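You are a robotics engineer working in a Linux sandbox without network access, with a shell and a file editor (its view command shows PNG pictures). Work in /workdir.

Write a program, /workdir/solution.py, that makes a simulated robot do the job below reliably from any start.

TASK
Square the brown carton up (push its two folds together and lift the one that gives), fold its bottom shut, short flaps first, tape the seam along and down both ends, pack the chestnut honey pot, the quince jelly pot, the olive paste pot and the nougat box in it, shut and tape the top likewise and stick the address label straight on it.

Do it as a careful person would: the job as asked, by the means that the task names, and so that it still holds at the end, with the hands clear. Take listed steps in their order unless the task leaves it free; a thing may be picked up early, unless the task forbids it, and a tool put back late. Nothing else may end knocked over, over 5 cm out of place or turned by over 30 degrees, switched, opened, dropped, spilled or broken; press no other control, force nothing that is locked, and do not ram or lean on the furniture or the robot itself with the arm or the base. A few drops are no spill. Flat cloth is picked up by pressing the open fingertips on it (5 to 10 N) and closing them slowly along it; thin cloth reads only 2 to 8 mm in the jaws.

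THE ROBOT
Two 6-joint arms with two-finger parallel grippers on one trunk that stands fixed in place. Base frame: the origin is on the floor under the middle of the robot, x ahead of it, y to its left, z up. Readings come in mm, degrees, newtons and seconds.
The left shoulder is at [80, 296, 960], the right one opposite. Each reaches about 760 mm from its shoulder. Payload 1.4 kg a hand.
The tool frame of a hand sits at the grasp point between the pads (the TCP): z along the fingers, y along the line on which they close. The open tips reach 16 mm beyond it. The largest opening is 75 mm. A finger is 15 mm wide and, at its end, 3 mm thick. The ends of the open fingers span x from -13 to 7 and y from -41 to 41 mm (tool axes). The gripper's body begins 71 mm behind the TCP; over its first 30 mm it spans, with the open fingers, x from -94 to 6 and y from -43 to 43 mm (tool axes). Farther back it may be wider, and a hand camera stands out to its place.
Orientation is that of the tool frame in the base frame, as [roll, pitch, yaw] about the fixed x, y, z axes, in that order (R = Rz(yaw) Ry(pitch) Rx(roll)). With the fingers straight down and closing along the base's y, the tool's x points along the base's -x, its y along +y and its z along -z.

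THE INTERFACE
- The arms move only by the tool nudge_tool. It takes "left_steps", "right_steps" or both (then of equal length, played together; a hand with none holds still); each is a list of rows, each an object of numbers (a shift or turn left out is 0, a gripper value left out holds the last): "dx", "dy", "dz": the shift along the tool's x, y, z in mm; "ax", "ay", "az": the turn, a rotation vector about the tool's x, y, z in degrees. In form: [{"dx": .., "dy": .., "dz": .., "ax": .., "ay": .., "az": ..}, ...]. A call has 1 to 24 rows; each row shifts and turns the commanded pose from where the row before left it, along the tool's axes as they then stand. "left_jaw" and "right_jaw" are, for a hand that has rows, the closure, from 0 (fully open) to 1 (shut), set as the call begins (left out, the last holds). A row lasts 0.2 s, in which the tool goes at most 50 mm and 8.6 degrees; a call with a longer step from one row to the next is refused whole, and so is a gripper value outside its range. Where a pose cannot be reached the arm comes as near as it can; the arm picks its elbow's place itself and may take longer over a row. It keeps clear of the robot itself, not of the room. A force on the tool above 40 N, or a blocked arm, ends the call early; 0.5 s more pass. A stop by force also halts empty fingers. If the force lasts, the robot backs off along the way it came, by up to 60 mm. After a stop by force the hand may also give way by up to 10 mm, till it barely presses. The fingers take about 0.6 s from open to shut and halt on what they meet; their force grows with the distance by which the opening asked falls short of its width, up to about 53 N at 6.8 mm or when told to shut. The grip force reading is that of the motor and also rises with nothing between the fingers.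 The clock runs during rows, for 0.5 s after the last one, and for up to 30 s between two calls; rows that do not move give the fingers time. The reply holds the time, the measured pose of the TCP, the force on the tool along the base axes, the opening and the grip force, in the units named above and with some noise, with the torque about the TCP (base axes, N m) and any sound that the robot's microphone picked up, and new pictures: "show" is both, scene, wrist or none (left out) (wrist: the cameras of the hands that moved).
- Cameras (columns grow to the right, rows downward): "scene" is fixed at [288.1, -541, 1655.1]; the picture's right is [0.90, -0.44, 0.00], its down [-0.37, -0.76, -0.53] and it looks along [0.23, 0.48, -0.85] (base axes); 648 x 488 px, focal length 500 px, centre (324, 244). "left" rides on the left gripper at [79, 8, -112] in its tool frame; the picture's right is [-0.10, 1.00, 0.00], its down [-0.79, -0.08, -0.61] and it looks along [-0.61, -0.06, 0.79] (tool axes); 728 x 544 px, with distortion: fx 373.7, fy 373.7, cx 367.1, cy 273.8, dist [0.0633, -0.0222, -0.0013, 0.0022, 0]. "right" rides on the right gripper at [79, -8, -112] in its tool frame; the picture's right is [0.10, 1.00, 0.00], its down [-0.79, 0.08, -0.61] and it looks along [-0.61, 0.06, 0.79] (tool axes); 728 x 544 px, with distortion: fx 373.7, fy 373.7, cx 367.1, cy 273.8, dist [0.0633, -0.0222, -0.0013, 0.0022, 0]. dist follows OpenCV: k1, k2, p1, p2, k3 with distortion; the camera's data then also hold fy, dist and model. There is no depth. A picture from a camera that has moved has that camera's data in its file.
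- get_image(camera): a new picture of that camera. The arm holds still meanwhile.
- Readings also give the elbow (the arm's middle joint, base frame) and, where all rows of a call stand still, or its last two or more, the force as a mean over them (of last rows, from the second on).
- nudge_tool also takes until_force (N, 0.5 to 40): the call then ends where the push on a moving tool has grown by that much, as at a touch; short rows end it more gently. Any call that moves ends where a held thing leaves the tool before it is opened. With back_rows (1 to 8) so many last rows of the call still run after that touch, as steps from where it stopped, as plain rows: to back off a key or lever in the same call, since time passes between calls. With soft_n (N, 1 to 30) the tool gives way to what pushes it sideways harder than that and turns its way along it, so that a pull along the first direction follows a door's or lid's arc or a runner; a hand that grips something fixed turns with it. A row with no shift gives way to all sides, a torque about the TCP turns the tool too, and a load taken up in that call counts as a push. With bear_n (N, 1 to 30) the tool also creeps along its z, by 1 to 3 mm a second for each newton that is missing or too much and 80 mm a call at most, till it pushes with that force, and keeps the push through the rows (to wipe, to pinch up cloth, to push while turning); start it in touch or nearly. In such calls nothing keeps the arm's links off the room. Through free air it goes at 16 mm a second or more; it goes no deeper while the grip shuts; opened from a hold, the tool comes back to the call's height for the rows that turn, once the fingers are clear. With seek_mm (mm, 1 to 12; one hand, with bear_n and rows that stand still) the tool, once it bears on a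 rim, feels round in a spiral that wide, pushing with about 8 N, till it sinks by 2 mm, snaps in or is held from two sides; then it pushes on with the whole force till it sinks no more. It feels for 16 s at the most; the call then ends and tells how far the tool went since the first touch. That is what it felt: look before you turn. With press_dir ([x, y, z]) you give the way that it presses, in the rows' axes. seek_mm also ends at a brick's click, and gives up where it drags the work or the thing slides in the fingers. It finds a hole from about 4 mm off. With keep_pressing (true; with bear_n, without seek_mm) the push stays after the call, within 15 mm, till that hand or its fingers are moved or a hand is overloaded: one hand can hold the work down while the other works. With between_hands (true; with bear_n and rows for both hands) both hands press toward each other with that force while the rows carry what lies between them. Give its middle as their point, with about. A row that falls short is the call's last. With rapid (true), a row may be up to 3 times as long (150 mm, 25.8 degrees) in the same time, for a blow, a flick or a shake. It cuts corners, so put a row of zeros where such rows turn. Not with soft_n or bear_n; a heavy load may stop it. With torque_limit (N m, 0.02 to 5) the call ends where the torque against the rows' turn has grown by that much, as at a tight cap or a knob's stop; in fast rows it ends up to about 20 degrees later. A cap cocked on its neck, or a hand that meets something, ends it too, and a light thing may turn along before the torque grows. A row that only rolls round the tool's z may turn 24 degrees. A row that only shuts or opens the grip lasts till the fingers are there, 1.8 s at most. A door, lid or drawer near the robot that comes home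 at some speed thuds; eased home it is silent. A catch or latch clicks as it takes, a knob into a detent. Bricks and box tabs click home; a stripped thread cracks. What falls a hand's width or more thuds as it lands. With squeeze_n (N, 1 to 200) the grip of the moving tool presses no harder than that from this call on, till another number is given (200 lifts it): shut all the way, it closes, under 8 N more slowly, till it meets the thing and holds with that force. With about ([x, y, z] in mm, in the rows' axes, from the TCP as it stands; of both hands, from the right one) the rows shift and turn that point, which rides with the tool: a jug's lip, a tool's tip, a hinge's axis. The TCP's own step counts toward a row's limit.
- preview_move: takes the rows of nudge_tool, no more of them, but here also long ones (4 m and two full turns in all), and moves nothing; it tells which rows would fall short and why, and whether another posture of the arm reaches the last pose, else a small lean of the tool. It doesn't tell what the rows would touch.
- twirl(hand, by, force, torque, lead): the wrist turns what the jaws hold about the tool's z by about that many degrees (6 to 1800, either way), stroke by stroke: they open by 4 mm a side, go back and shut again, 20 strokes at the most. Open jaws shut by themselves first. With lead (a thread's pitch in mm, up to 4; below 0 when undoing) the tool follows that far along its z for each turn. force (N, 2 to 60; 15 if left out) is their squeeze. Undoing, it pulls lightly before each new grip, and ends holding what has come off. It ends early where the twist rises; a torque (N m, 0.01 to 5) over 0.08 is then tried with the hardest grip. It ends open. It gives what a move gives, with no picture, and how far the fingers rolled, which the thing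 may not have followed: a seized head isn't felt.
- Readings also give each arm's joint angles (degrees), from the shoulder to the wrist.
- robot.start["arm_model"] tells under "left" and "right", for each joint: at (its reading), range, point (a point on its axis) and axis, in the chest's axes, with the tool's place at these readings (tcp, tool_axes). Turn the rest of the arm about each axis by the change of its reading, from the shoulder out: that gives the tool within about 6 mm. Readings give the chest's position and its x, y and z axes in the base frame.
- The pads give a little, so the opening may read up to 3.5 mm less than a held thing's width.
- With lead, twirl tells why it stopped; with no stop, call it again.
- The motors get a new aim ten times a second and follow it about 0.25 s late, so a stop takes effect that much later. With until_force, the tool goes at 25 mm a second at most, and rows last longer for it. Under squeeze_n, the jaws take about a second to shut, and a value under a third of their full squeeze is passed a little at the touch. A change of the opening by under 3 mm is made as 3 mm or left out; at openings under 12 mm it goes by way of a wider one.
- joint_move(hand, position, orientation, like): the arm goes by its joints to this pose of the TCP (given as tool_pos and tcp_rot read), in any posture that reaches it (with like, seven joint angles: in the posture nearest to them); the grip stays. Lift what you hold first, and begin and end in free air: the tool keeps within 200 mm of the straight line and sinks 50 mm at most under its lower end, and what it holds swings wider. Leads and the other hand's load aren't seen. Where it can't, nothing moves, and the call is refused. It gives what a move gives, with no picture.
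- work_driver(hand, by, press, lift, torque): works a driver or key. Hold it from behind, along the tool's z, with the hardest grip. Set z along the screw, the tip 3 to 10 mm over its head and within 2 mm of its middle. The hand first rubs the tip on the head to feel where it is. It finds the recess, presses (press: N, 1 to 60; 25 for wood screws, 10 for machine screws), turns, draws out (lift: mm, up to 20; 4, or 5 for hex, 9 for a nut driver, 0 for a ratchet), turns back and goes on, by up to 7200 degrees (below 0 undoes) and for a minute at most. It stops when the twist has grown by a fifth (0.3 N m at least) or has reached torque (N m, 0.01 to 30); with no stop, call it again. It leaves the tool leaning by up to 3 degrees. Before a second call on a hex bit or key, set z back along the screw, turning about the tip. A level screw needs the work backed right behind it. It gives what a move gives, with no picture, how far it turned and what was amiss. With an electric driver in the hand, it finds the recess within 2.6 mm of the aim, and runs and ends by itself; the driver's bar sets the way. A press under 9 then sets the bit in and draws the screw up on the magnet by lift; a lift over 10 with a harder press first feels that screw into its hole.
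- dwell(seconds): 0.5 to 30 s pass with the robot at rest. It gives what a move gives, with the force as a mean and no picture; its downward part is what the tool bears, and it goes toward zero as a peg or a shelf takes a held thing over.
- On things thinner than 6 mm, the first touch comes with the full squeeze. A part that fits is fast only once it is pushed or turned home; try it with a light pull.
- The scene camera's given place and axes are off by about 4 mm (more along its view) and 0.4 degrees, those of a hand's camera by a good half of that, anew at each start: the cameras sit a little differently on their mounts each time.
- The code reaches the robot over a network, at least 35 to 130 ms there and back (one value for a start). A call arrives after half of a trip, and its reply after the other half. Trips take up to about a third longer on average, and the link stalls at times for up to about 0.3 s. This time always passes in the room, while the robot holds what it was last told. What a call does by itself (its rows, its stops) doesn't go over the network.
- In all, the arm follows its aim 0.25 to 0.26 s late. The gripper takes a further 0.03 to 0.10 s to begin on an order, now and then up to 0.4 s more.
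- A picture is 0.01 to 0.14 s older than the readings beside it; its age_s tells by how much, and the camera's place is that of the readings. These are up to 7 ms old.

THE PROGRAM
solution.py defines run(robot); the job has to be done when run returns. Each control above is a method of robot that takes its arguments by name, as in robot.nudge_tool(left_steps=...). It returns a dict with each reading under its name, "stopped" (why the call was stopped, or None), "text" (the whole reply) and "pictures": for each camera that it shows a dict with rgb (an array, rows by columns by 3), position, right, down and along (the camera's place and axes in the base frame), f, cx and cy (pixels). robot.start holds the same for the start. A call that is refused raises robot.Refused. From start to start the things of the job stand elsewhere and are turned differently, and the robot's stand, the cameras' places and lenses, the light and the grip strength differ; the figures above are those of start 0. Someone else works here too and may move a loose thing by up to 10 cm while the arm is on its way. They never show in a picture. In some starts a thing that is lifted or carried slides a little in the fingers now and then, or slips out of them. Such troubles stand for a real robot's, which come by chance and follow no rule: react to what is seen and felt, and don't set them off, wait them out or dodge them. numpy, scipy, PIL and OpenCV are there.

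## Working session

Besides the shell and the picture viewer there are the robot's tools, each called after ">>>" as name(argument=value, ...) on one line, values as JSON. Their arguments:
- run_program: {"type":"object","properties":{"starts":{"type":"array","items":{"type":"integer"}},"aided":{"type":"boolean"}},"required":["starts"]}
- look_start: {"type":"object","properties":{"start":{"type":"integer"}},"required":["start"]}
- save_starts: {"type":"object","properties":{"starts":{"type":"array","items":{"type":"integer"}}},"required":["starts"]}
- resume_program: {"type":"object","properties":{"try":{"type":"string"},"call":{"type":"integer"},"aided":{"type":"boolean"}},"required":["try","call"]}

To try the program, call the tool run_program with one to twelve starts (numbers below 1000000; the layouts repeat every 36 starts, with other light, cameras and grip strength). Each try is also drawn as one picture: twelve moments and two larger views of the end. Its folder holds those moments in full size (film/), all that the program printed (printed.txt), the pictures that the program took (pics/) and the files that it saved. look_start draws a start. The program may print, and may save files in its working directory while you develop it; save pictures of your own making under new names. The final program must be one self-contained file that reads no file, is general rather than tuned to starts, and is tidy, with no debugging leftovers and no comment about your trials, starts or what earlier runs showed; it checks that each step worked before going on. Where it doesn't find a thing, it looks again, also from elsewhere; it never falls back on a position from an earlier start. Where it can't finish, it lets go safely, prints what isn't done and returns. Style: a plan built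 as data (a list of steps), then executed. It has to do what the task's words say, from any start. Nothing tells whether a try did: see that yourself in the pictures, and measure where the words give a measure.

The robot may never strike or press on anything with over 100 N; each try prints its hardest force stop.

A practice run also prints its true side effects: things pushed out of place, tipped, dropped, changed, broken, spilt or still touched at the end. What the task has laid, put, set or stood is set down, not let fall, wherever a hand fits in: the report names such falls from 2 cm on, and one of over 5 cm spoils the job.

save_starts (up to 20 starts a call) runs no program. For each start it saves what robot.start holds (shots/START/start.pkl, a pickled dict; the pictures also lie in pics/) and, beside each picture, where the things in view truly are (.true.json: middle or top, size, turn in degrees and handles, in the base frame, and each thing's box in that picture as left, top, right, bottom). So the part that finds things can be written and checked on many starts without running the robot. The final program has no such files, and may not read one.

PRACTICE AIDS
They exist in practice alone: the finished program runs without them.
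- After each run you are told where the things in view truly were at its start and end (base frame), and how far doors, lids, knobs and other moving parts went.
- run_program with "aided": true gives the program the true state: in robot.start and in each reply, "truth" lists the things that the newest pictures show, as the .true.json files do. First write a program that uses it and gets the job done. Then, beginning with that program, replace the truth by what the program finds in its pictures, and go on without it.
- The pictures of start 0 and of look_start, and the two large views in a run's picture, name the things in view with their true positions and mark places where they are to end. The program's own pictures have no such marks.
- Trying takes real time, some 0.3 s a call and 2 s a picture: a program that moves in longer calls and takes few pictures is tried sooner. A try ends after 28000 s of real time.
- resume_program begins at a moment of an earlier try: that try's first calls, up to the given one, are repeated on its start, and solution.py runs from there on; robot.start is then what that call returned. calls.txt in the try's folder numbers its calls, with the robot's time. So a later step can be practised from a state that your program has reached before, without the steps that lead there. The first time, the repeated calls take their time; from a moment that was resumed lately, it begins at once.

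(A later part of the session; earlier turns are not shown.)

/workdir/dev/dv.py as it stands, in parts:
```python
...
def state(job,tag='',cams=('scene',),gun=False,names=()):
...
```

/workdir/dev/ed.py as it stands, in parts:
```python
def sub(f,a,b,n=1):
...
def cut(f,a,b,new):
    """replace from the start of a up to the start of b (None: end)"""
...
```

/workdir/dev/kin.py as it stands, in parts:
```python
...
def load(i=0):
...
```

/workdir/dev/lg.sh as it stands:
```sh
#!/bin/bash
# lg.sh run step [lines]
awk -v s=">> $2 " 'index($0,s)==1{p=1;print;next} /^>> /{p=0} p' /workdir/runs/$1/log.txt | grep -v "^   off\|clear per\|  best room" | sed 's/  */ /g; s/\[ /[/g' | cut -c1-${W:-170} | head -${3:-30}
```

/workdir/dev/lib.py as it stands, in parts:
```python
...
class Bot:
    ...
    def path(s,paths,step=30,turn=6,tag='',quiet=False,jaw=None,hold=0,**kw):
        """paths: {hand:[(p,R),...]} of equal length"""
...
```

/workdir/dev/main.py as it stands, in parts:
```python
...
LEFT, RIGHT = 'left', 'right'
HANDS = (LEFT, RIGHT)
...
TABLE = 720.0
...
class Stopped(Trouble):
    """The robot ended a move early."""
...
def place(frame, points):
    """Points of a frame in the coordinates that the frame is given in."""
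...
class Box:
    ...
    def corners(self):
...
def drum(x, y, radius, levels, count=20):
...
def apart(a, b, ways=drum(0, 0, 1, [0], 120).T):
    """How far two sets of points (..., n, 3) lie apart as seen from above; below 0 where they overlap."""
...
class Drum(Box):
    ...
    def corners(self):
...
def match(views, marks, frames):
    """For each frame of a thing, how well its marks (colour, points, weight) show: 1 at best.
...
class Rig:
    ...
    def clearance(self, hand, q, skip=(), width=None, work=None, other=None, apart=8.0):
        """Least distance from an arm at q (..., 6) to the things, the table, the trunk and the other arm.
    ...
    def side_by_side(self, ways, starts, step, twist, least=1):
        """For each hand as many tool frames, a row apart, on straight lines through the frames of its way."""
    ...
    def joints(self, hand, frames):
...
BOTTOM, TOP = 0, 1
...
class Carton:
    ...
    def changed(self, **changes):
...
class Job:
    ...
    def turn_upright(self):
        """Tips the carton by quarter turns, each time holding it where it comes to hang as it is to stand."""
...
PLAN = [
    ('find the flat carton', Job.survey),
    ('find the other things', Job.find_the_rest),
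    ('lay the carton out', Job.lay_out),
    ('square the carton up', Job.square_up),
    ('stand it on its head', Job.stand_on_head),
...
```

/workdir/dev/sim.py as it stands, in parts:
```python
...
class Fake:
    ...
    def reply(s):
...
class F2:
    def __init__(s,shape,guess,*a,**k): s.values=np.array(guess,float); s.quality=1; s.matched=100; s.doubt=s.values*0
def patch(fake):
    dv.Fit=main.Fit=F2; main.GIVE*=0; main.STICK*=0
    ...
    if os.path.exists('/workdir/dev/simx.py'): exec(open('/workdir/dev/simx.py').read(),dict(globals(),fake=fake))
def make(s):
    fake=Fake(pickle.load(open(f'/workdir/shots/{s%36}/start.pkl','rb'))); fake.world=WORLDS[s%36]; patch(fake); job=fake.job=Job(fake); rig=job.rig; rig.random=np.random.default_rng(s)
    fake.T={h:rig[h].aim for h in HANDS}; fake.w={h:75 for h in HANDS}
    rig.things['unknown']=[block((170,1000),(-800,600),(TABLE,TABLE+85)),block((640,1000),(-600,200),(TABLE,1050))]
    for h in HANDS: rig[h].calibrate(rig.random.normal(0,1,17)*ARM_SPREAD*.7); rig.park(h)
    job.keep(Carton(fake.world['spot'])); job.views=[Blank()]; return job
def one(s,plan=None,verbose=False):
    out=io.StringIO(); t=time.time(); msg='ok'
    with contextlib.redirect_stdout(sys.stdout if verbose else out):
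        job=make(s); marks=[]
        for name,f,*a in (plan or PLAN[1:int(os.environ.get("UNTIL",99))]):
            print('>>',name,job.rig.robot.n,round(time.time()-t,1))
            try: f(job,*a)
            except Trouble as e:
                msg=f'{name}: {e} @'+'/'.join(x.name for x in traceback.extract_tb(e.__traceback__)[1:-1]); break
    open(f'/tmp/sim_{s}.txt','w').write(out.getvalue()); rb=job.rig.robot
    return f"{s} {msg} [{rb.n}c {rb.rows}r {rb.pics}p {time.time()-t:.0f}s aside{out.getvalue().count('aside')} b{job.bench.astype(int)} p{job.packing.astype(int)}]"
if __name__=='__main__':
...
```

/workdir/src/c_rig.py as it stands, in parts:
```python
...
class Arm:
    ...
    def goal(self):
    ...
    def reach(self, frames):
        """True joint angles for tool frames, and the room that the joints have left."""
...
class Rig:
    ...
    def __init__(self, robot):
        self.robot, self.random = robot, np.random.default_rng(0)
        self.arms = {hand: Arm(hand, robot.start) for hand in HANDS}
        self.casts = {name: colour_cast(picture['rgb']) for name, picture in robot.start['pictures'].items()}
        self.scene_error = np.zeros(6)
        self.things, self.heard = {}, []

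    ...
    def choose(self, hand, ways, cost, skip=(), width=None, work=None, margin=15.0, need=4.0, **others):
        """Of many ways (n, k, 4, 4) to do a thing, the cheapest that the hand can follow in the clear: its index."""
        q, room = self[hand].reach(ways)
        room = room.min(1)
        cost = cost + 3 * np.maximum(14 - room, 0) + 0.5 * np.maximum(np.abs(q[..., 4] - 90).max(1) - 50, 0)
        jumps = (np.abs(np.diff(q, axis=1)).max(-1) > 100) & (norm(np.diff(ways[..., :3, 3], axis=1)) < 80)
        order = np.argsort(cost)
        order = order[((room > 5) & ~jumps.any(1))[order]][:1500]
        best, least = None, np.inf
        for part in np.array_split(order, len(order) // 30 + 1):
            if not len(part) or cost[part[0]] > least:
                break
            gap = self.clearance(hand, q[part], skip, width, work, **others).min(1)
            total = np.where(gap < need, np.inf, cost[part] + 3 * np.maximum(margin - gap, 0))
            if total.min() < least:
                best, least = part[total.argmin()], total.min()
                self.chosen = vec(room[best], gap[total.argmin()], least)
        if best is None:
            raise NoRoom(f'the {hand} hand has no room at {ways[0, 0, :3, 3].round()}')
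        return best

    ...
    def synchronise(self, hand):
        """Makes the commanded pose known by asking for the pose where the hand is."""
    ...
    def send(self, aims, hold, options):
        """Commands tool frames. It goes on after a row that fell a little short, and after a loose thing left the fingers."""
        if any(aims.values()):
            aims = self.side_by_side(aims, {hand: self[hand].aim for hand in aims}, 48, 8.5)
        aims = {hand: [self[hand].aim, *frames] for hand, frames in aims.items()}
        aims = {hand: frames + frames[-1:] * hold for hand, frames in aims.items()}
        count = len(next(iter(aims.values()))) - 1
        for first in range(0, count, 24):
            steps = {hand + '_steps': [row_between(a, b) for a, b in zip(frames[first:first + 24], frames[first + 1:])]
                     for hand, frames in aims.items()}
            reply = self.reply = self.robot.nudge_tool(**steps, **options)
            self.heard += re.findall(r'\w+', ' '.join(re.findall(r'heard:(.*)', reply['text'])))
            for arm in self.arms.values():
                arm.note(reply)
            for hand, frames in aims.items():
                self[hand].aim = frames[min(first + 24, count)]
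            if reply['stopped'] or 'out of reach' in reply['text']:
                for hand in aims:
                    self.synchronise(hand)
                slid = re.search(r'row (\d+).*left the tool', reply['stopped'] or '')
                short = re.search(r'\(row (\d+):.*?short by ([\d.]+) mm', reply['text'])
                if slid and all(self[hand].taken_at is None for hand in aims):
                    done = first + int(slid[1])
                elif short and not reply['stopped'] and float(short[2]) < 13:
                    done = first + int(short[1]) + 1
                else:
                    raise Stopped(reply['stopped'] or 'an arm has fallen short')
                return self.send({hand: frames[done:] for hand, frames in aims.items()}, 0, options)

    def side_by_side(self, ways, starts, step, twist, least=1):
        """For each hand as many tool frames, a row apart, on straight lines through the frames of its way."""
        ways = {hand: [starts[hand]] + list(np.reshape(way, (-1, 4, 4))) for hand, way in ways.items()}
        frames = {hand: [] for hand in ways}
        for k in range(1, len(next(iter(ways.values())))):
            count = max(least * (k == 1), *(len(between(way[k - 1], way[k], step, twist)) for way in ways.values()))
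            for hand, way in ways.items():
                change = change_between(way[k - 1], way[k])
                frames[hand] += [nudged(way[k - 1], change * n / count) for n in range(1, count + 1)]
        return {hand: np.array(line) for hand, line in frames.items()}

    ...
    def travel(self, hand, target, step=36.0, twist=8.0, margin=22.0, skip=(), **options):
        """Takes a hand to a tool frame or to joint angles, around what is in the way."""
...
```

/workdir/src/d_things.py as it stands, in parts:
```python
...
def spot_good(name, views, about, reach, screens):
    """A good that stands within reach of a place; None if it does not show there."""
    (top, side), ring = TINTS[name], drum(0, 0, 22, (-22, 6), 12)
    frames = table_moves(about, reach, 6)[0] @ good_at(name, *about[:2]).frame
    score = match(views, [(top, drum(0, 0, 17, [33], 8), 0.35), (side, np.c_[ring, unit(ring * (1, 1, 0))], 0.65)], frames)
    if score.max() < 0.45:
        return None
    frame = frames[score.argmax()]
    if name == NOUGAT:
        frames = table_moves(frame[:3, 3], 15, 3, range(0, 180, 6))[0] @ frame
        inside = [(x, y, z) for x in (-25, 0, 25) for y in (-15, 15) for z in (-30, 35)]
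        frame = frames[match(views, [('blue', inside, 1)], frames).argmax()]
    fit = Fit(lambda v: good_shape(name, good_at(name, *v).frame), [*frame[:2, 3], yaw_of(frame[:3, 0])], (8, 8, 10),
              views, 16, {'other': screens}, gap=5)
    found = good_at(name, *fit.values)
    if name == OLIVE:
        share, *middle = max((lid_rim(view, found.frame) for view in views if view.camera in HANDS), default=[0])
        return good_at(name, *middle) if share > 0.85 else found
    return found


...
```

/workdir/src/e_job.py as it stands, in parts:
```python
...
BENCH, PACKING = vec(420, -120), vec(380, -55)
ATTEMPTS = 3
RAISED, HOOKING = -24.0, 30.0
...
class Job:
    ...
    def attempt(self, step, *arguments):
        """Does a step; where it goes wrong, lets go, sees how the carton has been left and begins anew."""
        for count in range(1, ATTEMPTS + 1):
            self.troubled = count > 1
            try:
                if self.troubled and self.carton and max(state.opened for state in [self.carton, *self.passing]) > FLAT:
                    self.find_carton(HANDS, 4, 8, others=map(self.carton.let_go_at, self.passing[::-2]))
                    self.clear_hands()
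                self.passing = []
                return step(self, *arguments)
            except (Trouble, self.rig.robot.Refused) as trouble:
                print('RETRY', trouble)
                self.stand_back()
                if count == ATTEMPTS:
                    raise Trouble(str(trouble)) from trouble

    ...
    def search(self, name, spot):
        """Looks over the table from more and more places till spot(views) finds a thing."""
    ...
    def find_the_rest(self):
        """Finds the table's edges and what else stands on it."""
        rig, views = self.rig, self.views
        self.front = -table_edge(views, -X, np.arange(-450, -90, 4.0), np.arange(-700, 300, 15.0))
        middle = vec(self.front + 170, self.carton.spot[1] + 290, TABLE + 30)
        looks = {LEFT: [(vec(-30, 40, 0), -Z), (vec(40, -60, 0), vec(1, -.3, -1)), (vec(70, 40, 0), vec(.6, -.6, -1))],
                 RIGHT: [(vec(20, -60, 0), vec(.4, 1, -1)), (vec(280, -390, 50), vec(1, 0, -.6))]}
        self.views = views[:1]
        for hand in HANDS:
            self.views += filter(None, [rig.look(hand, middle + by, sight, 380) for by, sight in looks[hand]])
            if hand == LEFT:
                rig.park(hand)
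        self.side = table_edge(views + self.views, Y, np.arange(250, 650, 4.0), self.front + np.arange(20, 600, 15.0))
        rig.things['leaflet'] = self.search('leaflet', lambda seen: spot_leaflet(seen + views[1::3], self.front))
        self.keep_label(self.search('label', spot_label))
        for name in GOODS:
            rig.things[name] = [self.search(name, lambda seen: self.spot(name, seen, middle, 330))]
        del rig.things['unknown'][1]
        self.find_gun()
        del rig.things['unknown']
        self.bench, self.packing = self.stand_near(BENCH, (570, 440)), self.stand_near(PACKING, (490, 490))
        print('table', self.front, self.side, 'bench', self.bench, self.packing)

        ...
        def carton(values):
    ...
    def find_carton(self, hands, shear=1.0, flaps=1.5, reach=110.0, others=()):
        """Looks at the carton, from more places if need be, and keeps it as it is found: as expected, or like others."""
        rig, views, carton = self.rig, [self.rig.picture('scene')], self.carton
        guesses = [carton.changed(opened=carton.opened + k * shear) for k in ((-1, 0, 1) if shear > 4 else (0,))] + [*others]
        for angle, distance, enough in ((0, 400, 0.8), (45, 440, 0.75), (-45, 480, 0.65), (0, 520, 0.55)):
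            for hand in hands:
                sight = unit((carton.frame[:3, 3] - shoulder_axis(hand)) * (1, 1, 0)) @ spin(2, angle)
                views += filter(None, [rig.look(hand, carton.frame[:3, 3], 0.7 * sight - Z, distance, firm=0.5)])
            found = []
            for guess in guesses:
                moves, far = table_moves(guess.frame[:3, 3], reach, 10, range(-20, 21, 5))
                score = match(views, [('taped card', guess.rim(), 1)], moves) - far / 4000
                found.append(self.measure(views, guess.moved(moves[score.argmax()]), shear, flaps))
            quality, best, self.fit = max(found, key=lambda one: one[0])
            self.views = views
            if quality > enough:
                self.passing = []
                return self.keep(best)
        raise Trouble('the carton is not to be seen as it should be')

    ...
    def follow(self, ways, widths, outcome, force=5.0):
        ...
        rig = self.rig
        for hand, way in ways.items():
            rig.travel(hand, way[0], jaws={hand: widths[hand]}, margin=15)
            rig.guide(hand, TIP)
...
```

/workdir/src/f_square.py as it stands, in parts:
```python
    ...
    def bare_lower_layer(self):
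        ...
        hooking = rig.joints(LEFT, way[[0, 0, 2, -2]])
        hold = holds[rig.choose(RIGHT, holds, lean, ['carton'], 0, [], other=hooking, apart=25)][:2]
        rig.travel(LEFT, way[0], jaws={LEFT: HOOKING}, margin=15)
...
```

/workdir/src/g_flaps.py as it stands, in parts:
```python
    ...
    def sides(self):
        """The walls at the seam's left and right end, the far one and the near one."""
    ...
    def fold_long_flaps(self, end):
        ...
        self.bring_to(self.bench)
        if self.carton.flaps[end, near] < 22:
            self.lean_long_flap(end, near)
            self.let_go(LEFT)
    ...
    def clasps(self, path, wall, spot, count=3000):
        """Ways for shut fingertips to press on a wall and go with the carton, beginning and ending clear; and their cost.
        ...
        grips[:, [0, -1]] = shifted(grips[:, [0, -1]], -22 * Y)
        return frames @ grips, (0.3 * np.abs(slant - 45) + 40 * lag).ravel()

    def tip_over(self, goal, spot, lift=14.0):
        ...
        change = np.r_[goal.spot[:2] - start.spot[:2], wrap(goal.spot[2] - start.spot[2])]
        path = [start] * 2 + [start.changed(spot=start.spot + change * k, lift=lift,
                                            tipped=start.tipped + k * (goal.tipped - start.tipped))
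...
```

```bash
cd /workdir; python - <<'E'
import sys; sys.path.insert(0,'dev')
from ed import *
sub('c_rig.py','''                for hand in aims:
                    self.synchronise(hand)
''','''                aims = {hand: aims.get(hand, [self[hand].aim] * (count + 1)) for hand in HANDS}
                for hand in HANDS:
                    self.synchronise(hand)
''')
sub('c_rig.py','''r'row (\\d+).*left the tool', reply''','''r'row (\\d+) \\((left|right) hand.*left the tool', reply''')
sub('c_rig.py','''if slid and all(self[hand].taken_at is None for hand in aims):''','''if slid and self[slid[2]].taken_at is None:''')
sub('c_rig.py','''                    done = first + int(short[1]) + 1
''','''                    done = first + int(short[1]) + 1
                    aims = {hand: frames + [self[hand].aim if f'{hand} hand out of' in reply['text'] else frames[-1]]
                            * (done > count) for hand, frames in aims.items()}
''')
sub('g_flaps.py','''        if self.carton.flaps[end, near] < 22:
            self.lean''','''        if end == BOTTOM and self.carton.flaps[end, near] < 22:
            self.lean''')
sub('/workdir/dev/sim.py','''s.quality=1; s.matched=100; s.doubt=s.values*0
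''','''s.quality=1; s.matched=100; s.doubt=s.values*0; s.values[:3]+=RNG[0].normal(0,(7,7,2.5) if len(guess)==12 else (3,3,.7) if len(guess)==3 else 0)*NOISE
NOISE=float(os.environ.get('NOISE',1)); RNG=[None]
''')
sub('/workdir/dev/sim.py','def make(s):\n','def make(s):\n    RNG[0]=np.random.default_rng(s)\n')
sub('/workdir/dev/sim.py','try: f(job,*a)','try: job.attempt(f,*a)')
sub('/workdir/dev/sim.py','''rb=job.rig.robot
    return f"{s} {msg} [''','''rb=job.rig.robot; st=''
    for l in out.getvalue().split('\\n'):
        if l.startswith('>>'): st=[k for k,p in enumerate(PLAN) if p[0] in l][0]
        if l.startswith('RETRY'): msg+=f' |{st}:'+l[6:].replace('the ','').replace(' hand has no room at','').replace('  ',' ')
    return f"{s} {msg} [''')
E
python dev/build.py; grep -h "left the tool" runs/08*/log.txt | cut -c1-120 | head -3; cat dev/simx.py; cd dev; time OMP_NUM_THREADS=1 OPENBLAS_NUM_THREADS=1 timeout 570 python sim.py 6 10 19 24 1 3 13 17 20 30 35 0
```

```text
  STOP#76 stopped in row 6 (left hand): the held thing left the tool; the commanded pose is now the measured one
RETRY stopped in row 6 (left hand): the held thing left the tool; the commanded pose is now the measured one
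  STOP#113 stopped in row 4 (right hand): the held thing left the tool; the commanded pose is now the measured one
6 ok [689c 4803r 92p 74s aside2 b[ 400 -115] p[380 -55]]
10 ok [687c 4777r 92p 70s aside2 b[ 400 -120] p[370 -55]]
19 ok [681c 4751r 90p 86s aside3 b[ 400 -145] p[360 -80]]
24 ok |5:left [ 223. -112. 822.] [677c 4767r 91p 90s aside2 b[ 395 -150] p[360 -90]]
1 ok |3:right [ 472. -184. 792.] [694c 4832r 96p 88s aside2 b[ 420 -120] p[380 -55]]
3 ok [656c 4492r 88p 72s aside0 b[ 420 -120] p[380 -55]]
13 ok [669c 4636r 90p 61s aside2 b[ 420 -120] p[380 -55]]
17 ok [688c 4768r 92p 74s aside3 b[ 420 -120] p[380 -55]]
20 ok [704c 4882r 94p 73s aside3 b[ 420 -120] p[405 -45]]
30 ok [652c 4592r 88p 59s aside1 b[ 455 -110] p[455 -10]]
35 pack the olive paste pot: the left hand has no room at [428. 310. 842.] @ |14:left [431. 305. 842.] |14:left [417. 393. 842.] |14:left [428. 310. 842.] [487c 3377r 79p 74s aside5 b[ 455 -110] p[455 -10]]
0 ok [656c 4608r 88p 74s aside1 b[ 420 -120] p[405 -45]]cat: dev/simx.py: No such file or directory

real	7m32.153s
user	14m25.544s
sys	0m5.443s
```

```bash
cd /workdir; for k in 12 13 14; do W=200 dev/lg.sh 088_start60 $k 60 | grep -v "^ . tip"; done | head -40; grep -A2 "WHY" /tmp/sim_35.txt | cut -c1-250 | head -8;  grep -B4 "RETRY" /tmp/sim_24.txt /tmp/sim_1.txt -h| cut -c1-250 | tail -11
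```

```text
>> 12 pack the chestnut honey pot 2169s
chestnut honey pot [20.4 7.5 26.6] -41.0 0 1
gone 3
 #605 left hand out of reach, approached as far as the arm can: row 1 (row 1: the arm would meet the robot's body; short by 7.0 mm and 0.0 degrees)
RETRY an arm has fallen short
 #615 v3 fit [362.7 -102.8 -150.6] o88 B[90 90 90 90] T[1 -22 -1 -22] q0.91/149
 [end] #624 fB90 lB90 rB90 C[291,-145,772] y119 t90 lw88 bT-1 fT1 lT-22 rT-22
== 12 call 624 t1111.3
>> 13 pack the quince jelly pot 2220s
quince jelly pot [21.8 8.7 20.2] -14.0 0 1
gone 2
 grasp [-0.1 1.1 0.3 0.2 0. 0.7] 51.1
off [2. -0.1 -1.6 -0.3 -0.5 -0.3] [-4.4 6.3 0.6]
 [end] #643 bB90 lB90 rB90 C[291,-145,772] y119 t90 !quince jelly[360,-130,759] y86 t8 lw88 bT-1 fT1 lT-22 rT-22
== 13 call 643 t1144.5
>> 14 pack the olive paste pot 2274s
olive paste pot [16.9 5. 30.2] -2.0 0 1
gone 3
 grasp [-0.6 -0.7 0.9 0. 0.2 0.2] 51.1
off [1.9 -4.5 -3.8 -1.2 -0.6 -0.1] [-3.9 6.4 -0.2]
 [end] #662 bB90 lB90 rB90 C[291,-145,772] y119 t90 lw88 !olive paste [370,-78,759] y-87 t6 bT-1 fT1 lT-22 rT-22
== 14 call 662 t1179.3
 WHY left reach 1820 of 5000 per pt [1821 2117 2117 2117]
  clear per pt [ 33   7  69 107]
  gaps [11.4  3.1  3.6  3.6] z [  8.3 -68.  -72.8] [  8.3 -68.  -72.8] [(3, 'other', [1, 2, 10]), (4, 'free', 1, 'pt', 1, 'ball', 27), (10, 'free', 21, 'pt', 1, 'ball', 6)]
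--
 WHY left reach 1033 of 4000 per pt [2460 2440 4000 1868 1742 1847 1668]
  clear per pt [1033 1033 1033 1033  481    5   94]
  gaps [103.8  35.1  71.4  18.7  11.1   2.4  11.1] z [ 28.5   1.8 -95.8] [  3.  -11.3 -99.3] [(2, 'carton', 11, 'pt', 5, 'ball', 27), (11, 'carton', 10, 'pt', 6, 'ball', 46), (13, 'carton', 2, 'pt', 6, 'ball', 46)]
 WHY left reach 568 of 4000 per pt [2381 2375 1789 1968 2001 2161 1855]
right [14.8  9.2 18.5] [ 394.5 -239.1  959.5] [ 21.   -1.  -97.8] [ 17.9  11.  -97.8]
 WHY left reach 130 of 3000 per pt [385 412 196 307 410 501 550 377]
  clear per pt [ 4  1  0  1  3 11 36  7]
  gaps [ 3.4 -3.6 -3.6 -3.6 -3.6 -3.6 -3.6 18.2] z [ 46.3  -6.9 -88.3] [ 45.8  -9.9 -88.3] [(-4, 'work', 6, 'pt', 6, 'ball', 22), (-3, 'other', [2, 10, 0]), (3, 'trunk', 0, 'pt', 0, 'ball', 45)]
RETRY the left hand has no room at [ 223. -112.  822.]
--
>> square the carton up 41 3.2
 WHY right reach 1026 of 2000 per pt [1026 1050 1050 1050]
  clear per pt [529 360 872 464]
  gaps [29.3 19.7 32.3 32.3] z [ 26.7   7.3 -96.1] [ 26.7   7.3 -96.1] [(20, 'other', [1, 0, 10]), (83, 'gun', 1, 'pt', 1, 'ball', 51), (83, 'gun', 2, 'pt', 1, 'ball', 51)]
RETRY the right hand has no room at [ 472. -184.  792.]
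```

```bash
cd /workdir; grep "^== 9 " runs/088_start60/log.txt; sed -n '503,521p' runs/088_start60/calls.txt | awk '{printf "%s:%s:%s ",$1,$2,substr($4,1,3)}'; grep -i "force\|side eff\|lean" runs/088_start60/printed.txt | head; python - <<'E'
import sys; sys.path.insert(0,'dev')
from dv import *
job=pickle.load(open('runs/088_start60/ck_9.pkl','rb'))[0]
for n,b in job.rig.things.items():
    c=np.vstack([x.corners() for x in b]); print(n,c.min(0),c.max(0))
print(job.carton.spot,job.carton.tipped)
E
```

```text
== 9 call 503 t904.6
503:904.6:get 504:909.4:nud 505:911.8:nud 506:913.0:nud 507:914.7:nud 508:915.9:nud 509:917.1:nud 510:918.2:nud 511:920.4:nud 512:922.0:nud 513:923.4:nud 514:924.8:nud 515:926.6:nud 516:928.8:nud 517:930.1:nud 518:930.9:joi 519:931.7:joi 520:933.1:nud 521:934.3:nud carton [ 256.6 -292.   720. ] [520.6 -17.1 903.8]
leaflet [ 614.2 -558.   682.9] [ 826.4 -122.  1011.3]
feeder [434.6 -38.9 720.3] [574.2 100.7 794.3]
label [413.9 -12.3 795.1] [543.1  87.8 795.3]
chestnut honey pot [202.4  21.8 720. ] [254.4  73.8 786. ]
quince jelly pot [228.6 182.1 720. ] [280.6 234.1 786. ]
olive paste pot [411.8 288.2 720. ] [463.8 340.2 786. ]
nougat box [311.1 148.7 720. ] [374.6 194.2 790. ]
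gun [ 273.4 -657.7  720. ] [ 576.5 -495.1  778. ]
[ 389.8 -155.9 -145.9] 90
```

```bash
cd /workdir; python - <<'E'
import sys; sys.path.insert(0,'dev')
from dv import *
job=pickle.load(open('runs/088_start60/ck_9.pkl','rb'))[0]; rig=job.rig
W={}; p=Job.pick
def pick(s,h,*a,**k):
    W[h]=p(s,h,*a,**k)
    if len(W)==2: raise KeyError
    return W[h]
Job.pick=pick
try: job.turn_upright()
except KeyError: pass
F=rig.side_by_side(W,{h:W[h][0] for h in W},5,3)
q={h:rig.joints(h,F[h]) for h in W}
print(rig.clearance(RIGHT,q[RIGHT],['carton'],0,other=q[LEFT])[::3])
print(rig.joints(RIGHT,W[RIGHT])[1:10].round().astype(int))
E
```

```text
left [31.2 16.  13.3] [264.6 -80.8 858.7] [ 52.4 -54.2 -65.7] [ -7.9 -93.2 -35.3]
right [17.6 23.1 33.1] [ 401.6 -299.1  857. ] [ 36.3  76.5 -53.2] [ -0.3  50.  -86.6]
[ 89.5  95.9 103.8 113.1 114.5 115.5 116.1 116.1 115.3 113.6 111.7 109.5 107.3 104.9 102.2  98.2  91.8]
[[-25  33 113  33  32  13]
 [-25  31 113  36  32  13]
 [-23  27 108  46  38  16]
 [-21  26 101  54  43  20]
 [-19  27  94  60  48  24]
 [-16  31  88  64  52  28]
 [-13  36  81  66  57  32]
 [-10  44  74  68  61  36]
 [-10  45  76  66  61  36]]
```

```bash
cd /workdir; python - <<'E'
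import sys; sys.path.insert(0,'dev')
from ed import *
cut('c_rig.py',"                slid = re.search(",'    def side_by_side','''                slid = re.search(r'row (?P<row>\\d+) \\((?P<hand>\\w+) hand.*left the tool', reply['stopped'] or '')
                short = re.search(r'(?P<hand>\\w+) hand out of reach.*\\(row (?P<row>\\d+):.*short by (\\d|1[0-2])\\b',
                                  reply['text'])
                slight = slid if reply['stopped'] else short
                if not slight or slid and self[slid['hand']].taken_at is not None:
                    raise Stopped(reply['stopped'] or 'an arm has fallen short')
                done = first + int(slight['row'])
                if not slid:
                    aims[slight['hand']][done] = self[slight['hand']].aim
                return self.send({hand: frames[done:] for hand, frames in aims.items()}, 0, options)

''')
sub('c_rig.py','self.things, self.heard = {}, []','self.things, self.heard, self.leeway = {}, [], 0.0')
sub('c_rig.py','np.where(gap < need, np.inf','np.where(gap < need - self.leeway, np.inf')
sub('e_job.py','''        for count in range(1, ATTEMPTS + 1):
''','''        self.rig.leeway = 0.0
        for count in range(1, ATTEMPTS + 1):
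''')
sub('e_job.py','''                print('RETRY', trouble)
''','''                print('RETRY', trouble)
                self.rig.leeway += 3.5 * isinstance(trouble, NoRoom)
''')
sub('e_job.py','ATTEMPTS = 3','ATTEMPTS = 4')
sub('e_job.py','(-45, 480, 0.65), (0, 520, 0.55)','(-45, 480, 0.7), (0, 520, 0.58)')
sub('f_square.py','other=hooking, apart=25','other=hooking, apart=14')
cut('g_flaps.py','''        path = [start] * 2 + [start.changed''','''        for hand, way in ways.items():
            rig.travel(hand, way[0], jaws={hand: 0}''','''        path = [start.changed(spot=start.spot + change * k, tipped=start.tipped + k * (goal.tipped - start.tipped))
                for k in np.linspace(0, 1, 7)]
        heights = np.array([place(state.frame, spot)[2] for state in path])
        lifts = lift + np.maximum.accumulate(heights) - heights
        path = [start] * 2 + [state.changed(lift=height) for state, height in zip(path, lifts)] + [goal] * 2
        walls = dict(zip(HANDS, self.sides()))
        right = self.pick(RIGHT, path, self.clasps(path, walls[RIGHT], spot), skip=['other'])
        left = self.pick(LEFT, path, self.clasps(path, walls[LEFT], spot), other=rig.joints(RIGHT, right))
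        ways = {LEFT: left, RIGHT: right}
''')
sub('g_flaps.py','+ 40 * lag)','+ 60 * lag)')
sub('d_things.py','''    score = match(views, [(top, drum(0, 0, 17''','''    frames = frames[np.all([apart(frames[:, None, :3, 3], corners) > 0 for corners in screens if corners[:, 2].min() < TABLE + 30]
                           + [frames[:, 0, 3] > 0], 0)]
    score = match(views, [(top, drum(0, 0, 17''')
sub('d_things.py','''    if score.max() < 0.45:''','''    if score.max(initial=0) < 0.45:''')
E
python dev/build.py; dev/stub.sh; cd dev; time OMP_NUM_THREADS=1 OPENBLAS_NUM_THREADS=1 timeout 570 python sim.py 35 60 55 71 42 2 4 5 7 8 9 11
```

```text
35 ok |14:left [430. 281. 842.] |14:left [432. 294. 842.] [768c 5339r 114p 109s aside5 b[ 455 -110] p[455 -10]]
60 ok [669c 4753r 88p 91s aside2 b[ 395 -150] p[360 -90]]
55 ok [702c 4838r 92p 85s aside3 b[ 400 -145] p[360 -80]]
71 ok [716c 4933r 96p 78s aside2 b[ 455 -110] p[455 -10]]
42 ok [672c 4706r 90p 70s aside2 b[ 400 -115] p[380 -55]]
2 ok [722c 5011r 96p 82s aside3 b[ 420 -120] p[380 -60]]
4 ok [703c 4912r 94p 79s aside3 b[ 420 -120] p[380 -55]]
5 ok [687c 4795r 92p 85s aside1 b[ 420 -120] p[380 -55]]
7 ok [717c 4982r 96p 78s aside3 b[ 420 -120] p[405 -45]]
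8 ok [656c 4617r 88p 76s aside1 b[ 420 -120] p[380 -55]]
9 ok [738c 5144r 98p 100s aside3 b[ 420 -120] p[380 -55]]
11 ok [653c 4621r 88p 70s aside1 b[ 420 -120] p[380 -55]]
real	8m23.939s
user	16m6.203s
sys	0m7.274s
```

```bash
cd /workdir; sed -i 's/self.stand_near(PACKING, (490, 490))/self.stand_near(PACKING, (470, 530))/' src/e_job.py; python dev/build.py; cd dev; time OMP_NUM_THREADS=1 OPENBLAS_NUM_THREADS=1 timeout 570 python sim.py 35 30 20 24 66 19
```

```text
35 ok [720c 4983r 96p 86s aside3 b[ 455 -110] p[455   0]]
30 ok [653c 4646r 88p 63s aside1 b[ 455 -110] p[455   0]]
20 ok [704c 4903r 94p 74s aside3 b[ 420 -120] p[405 -30]]
24 ok |5:left [ 223. -112. 822.] [676c 4774r 91p 95s aside2 b[ 395 -150] p[360 -90]]
66 ok [688c 4849r 92p 65s aside1 b[ 455 -110] p[455   0]]
19 ok [678c 4719r 90p 79s aside3 b[ 400 -145] p[360 -80]]
real	4m20.992s
user	7m30.620s
sys	0m3.386s
```

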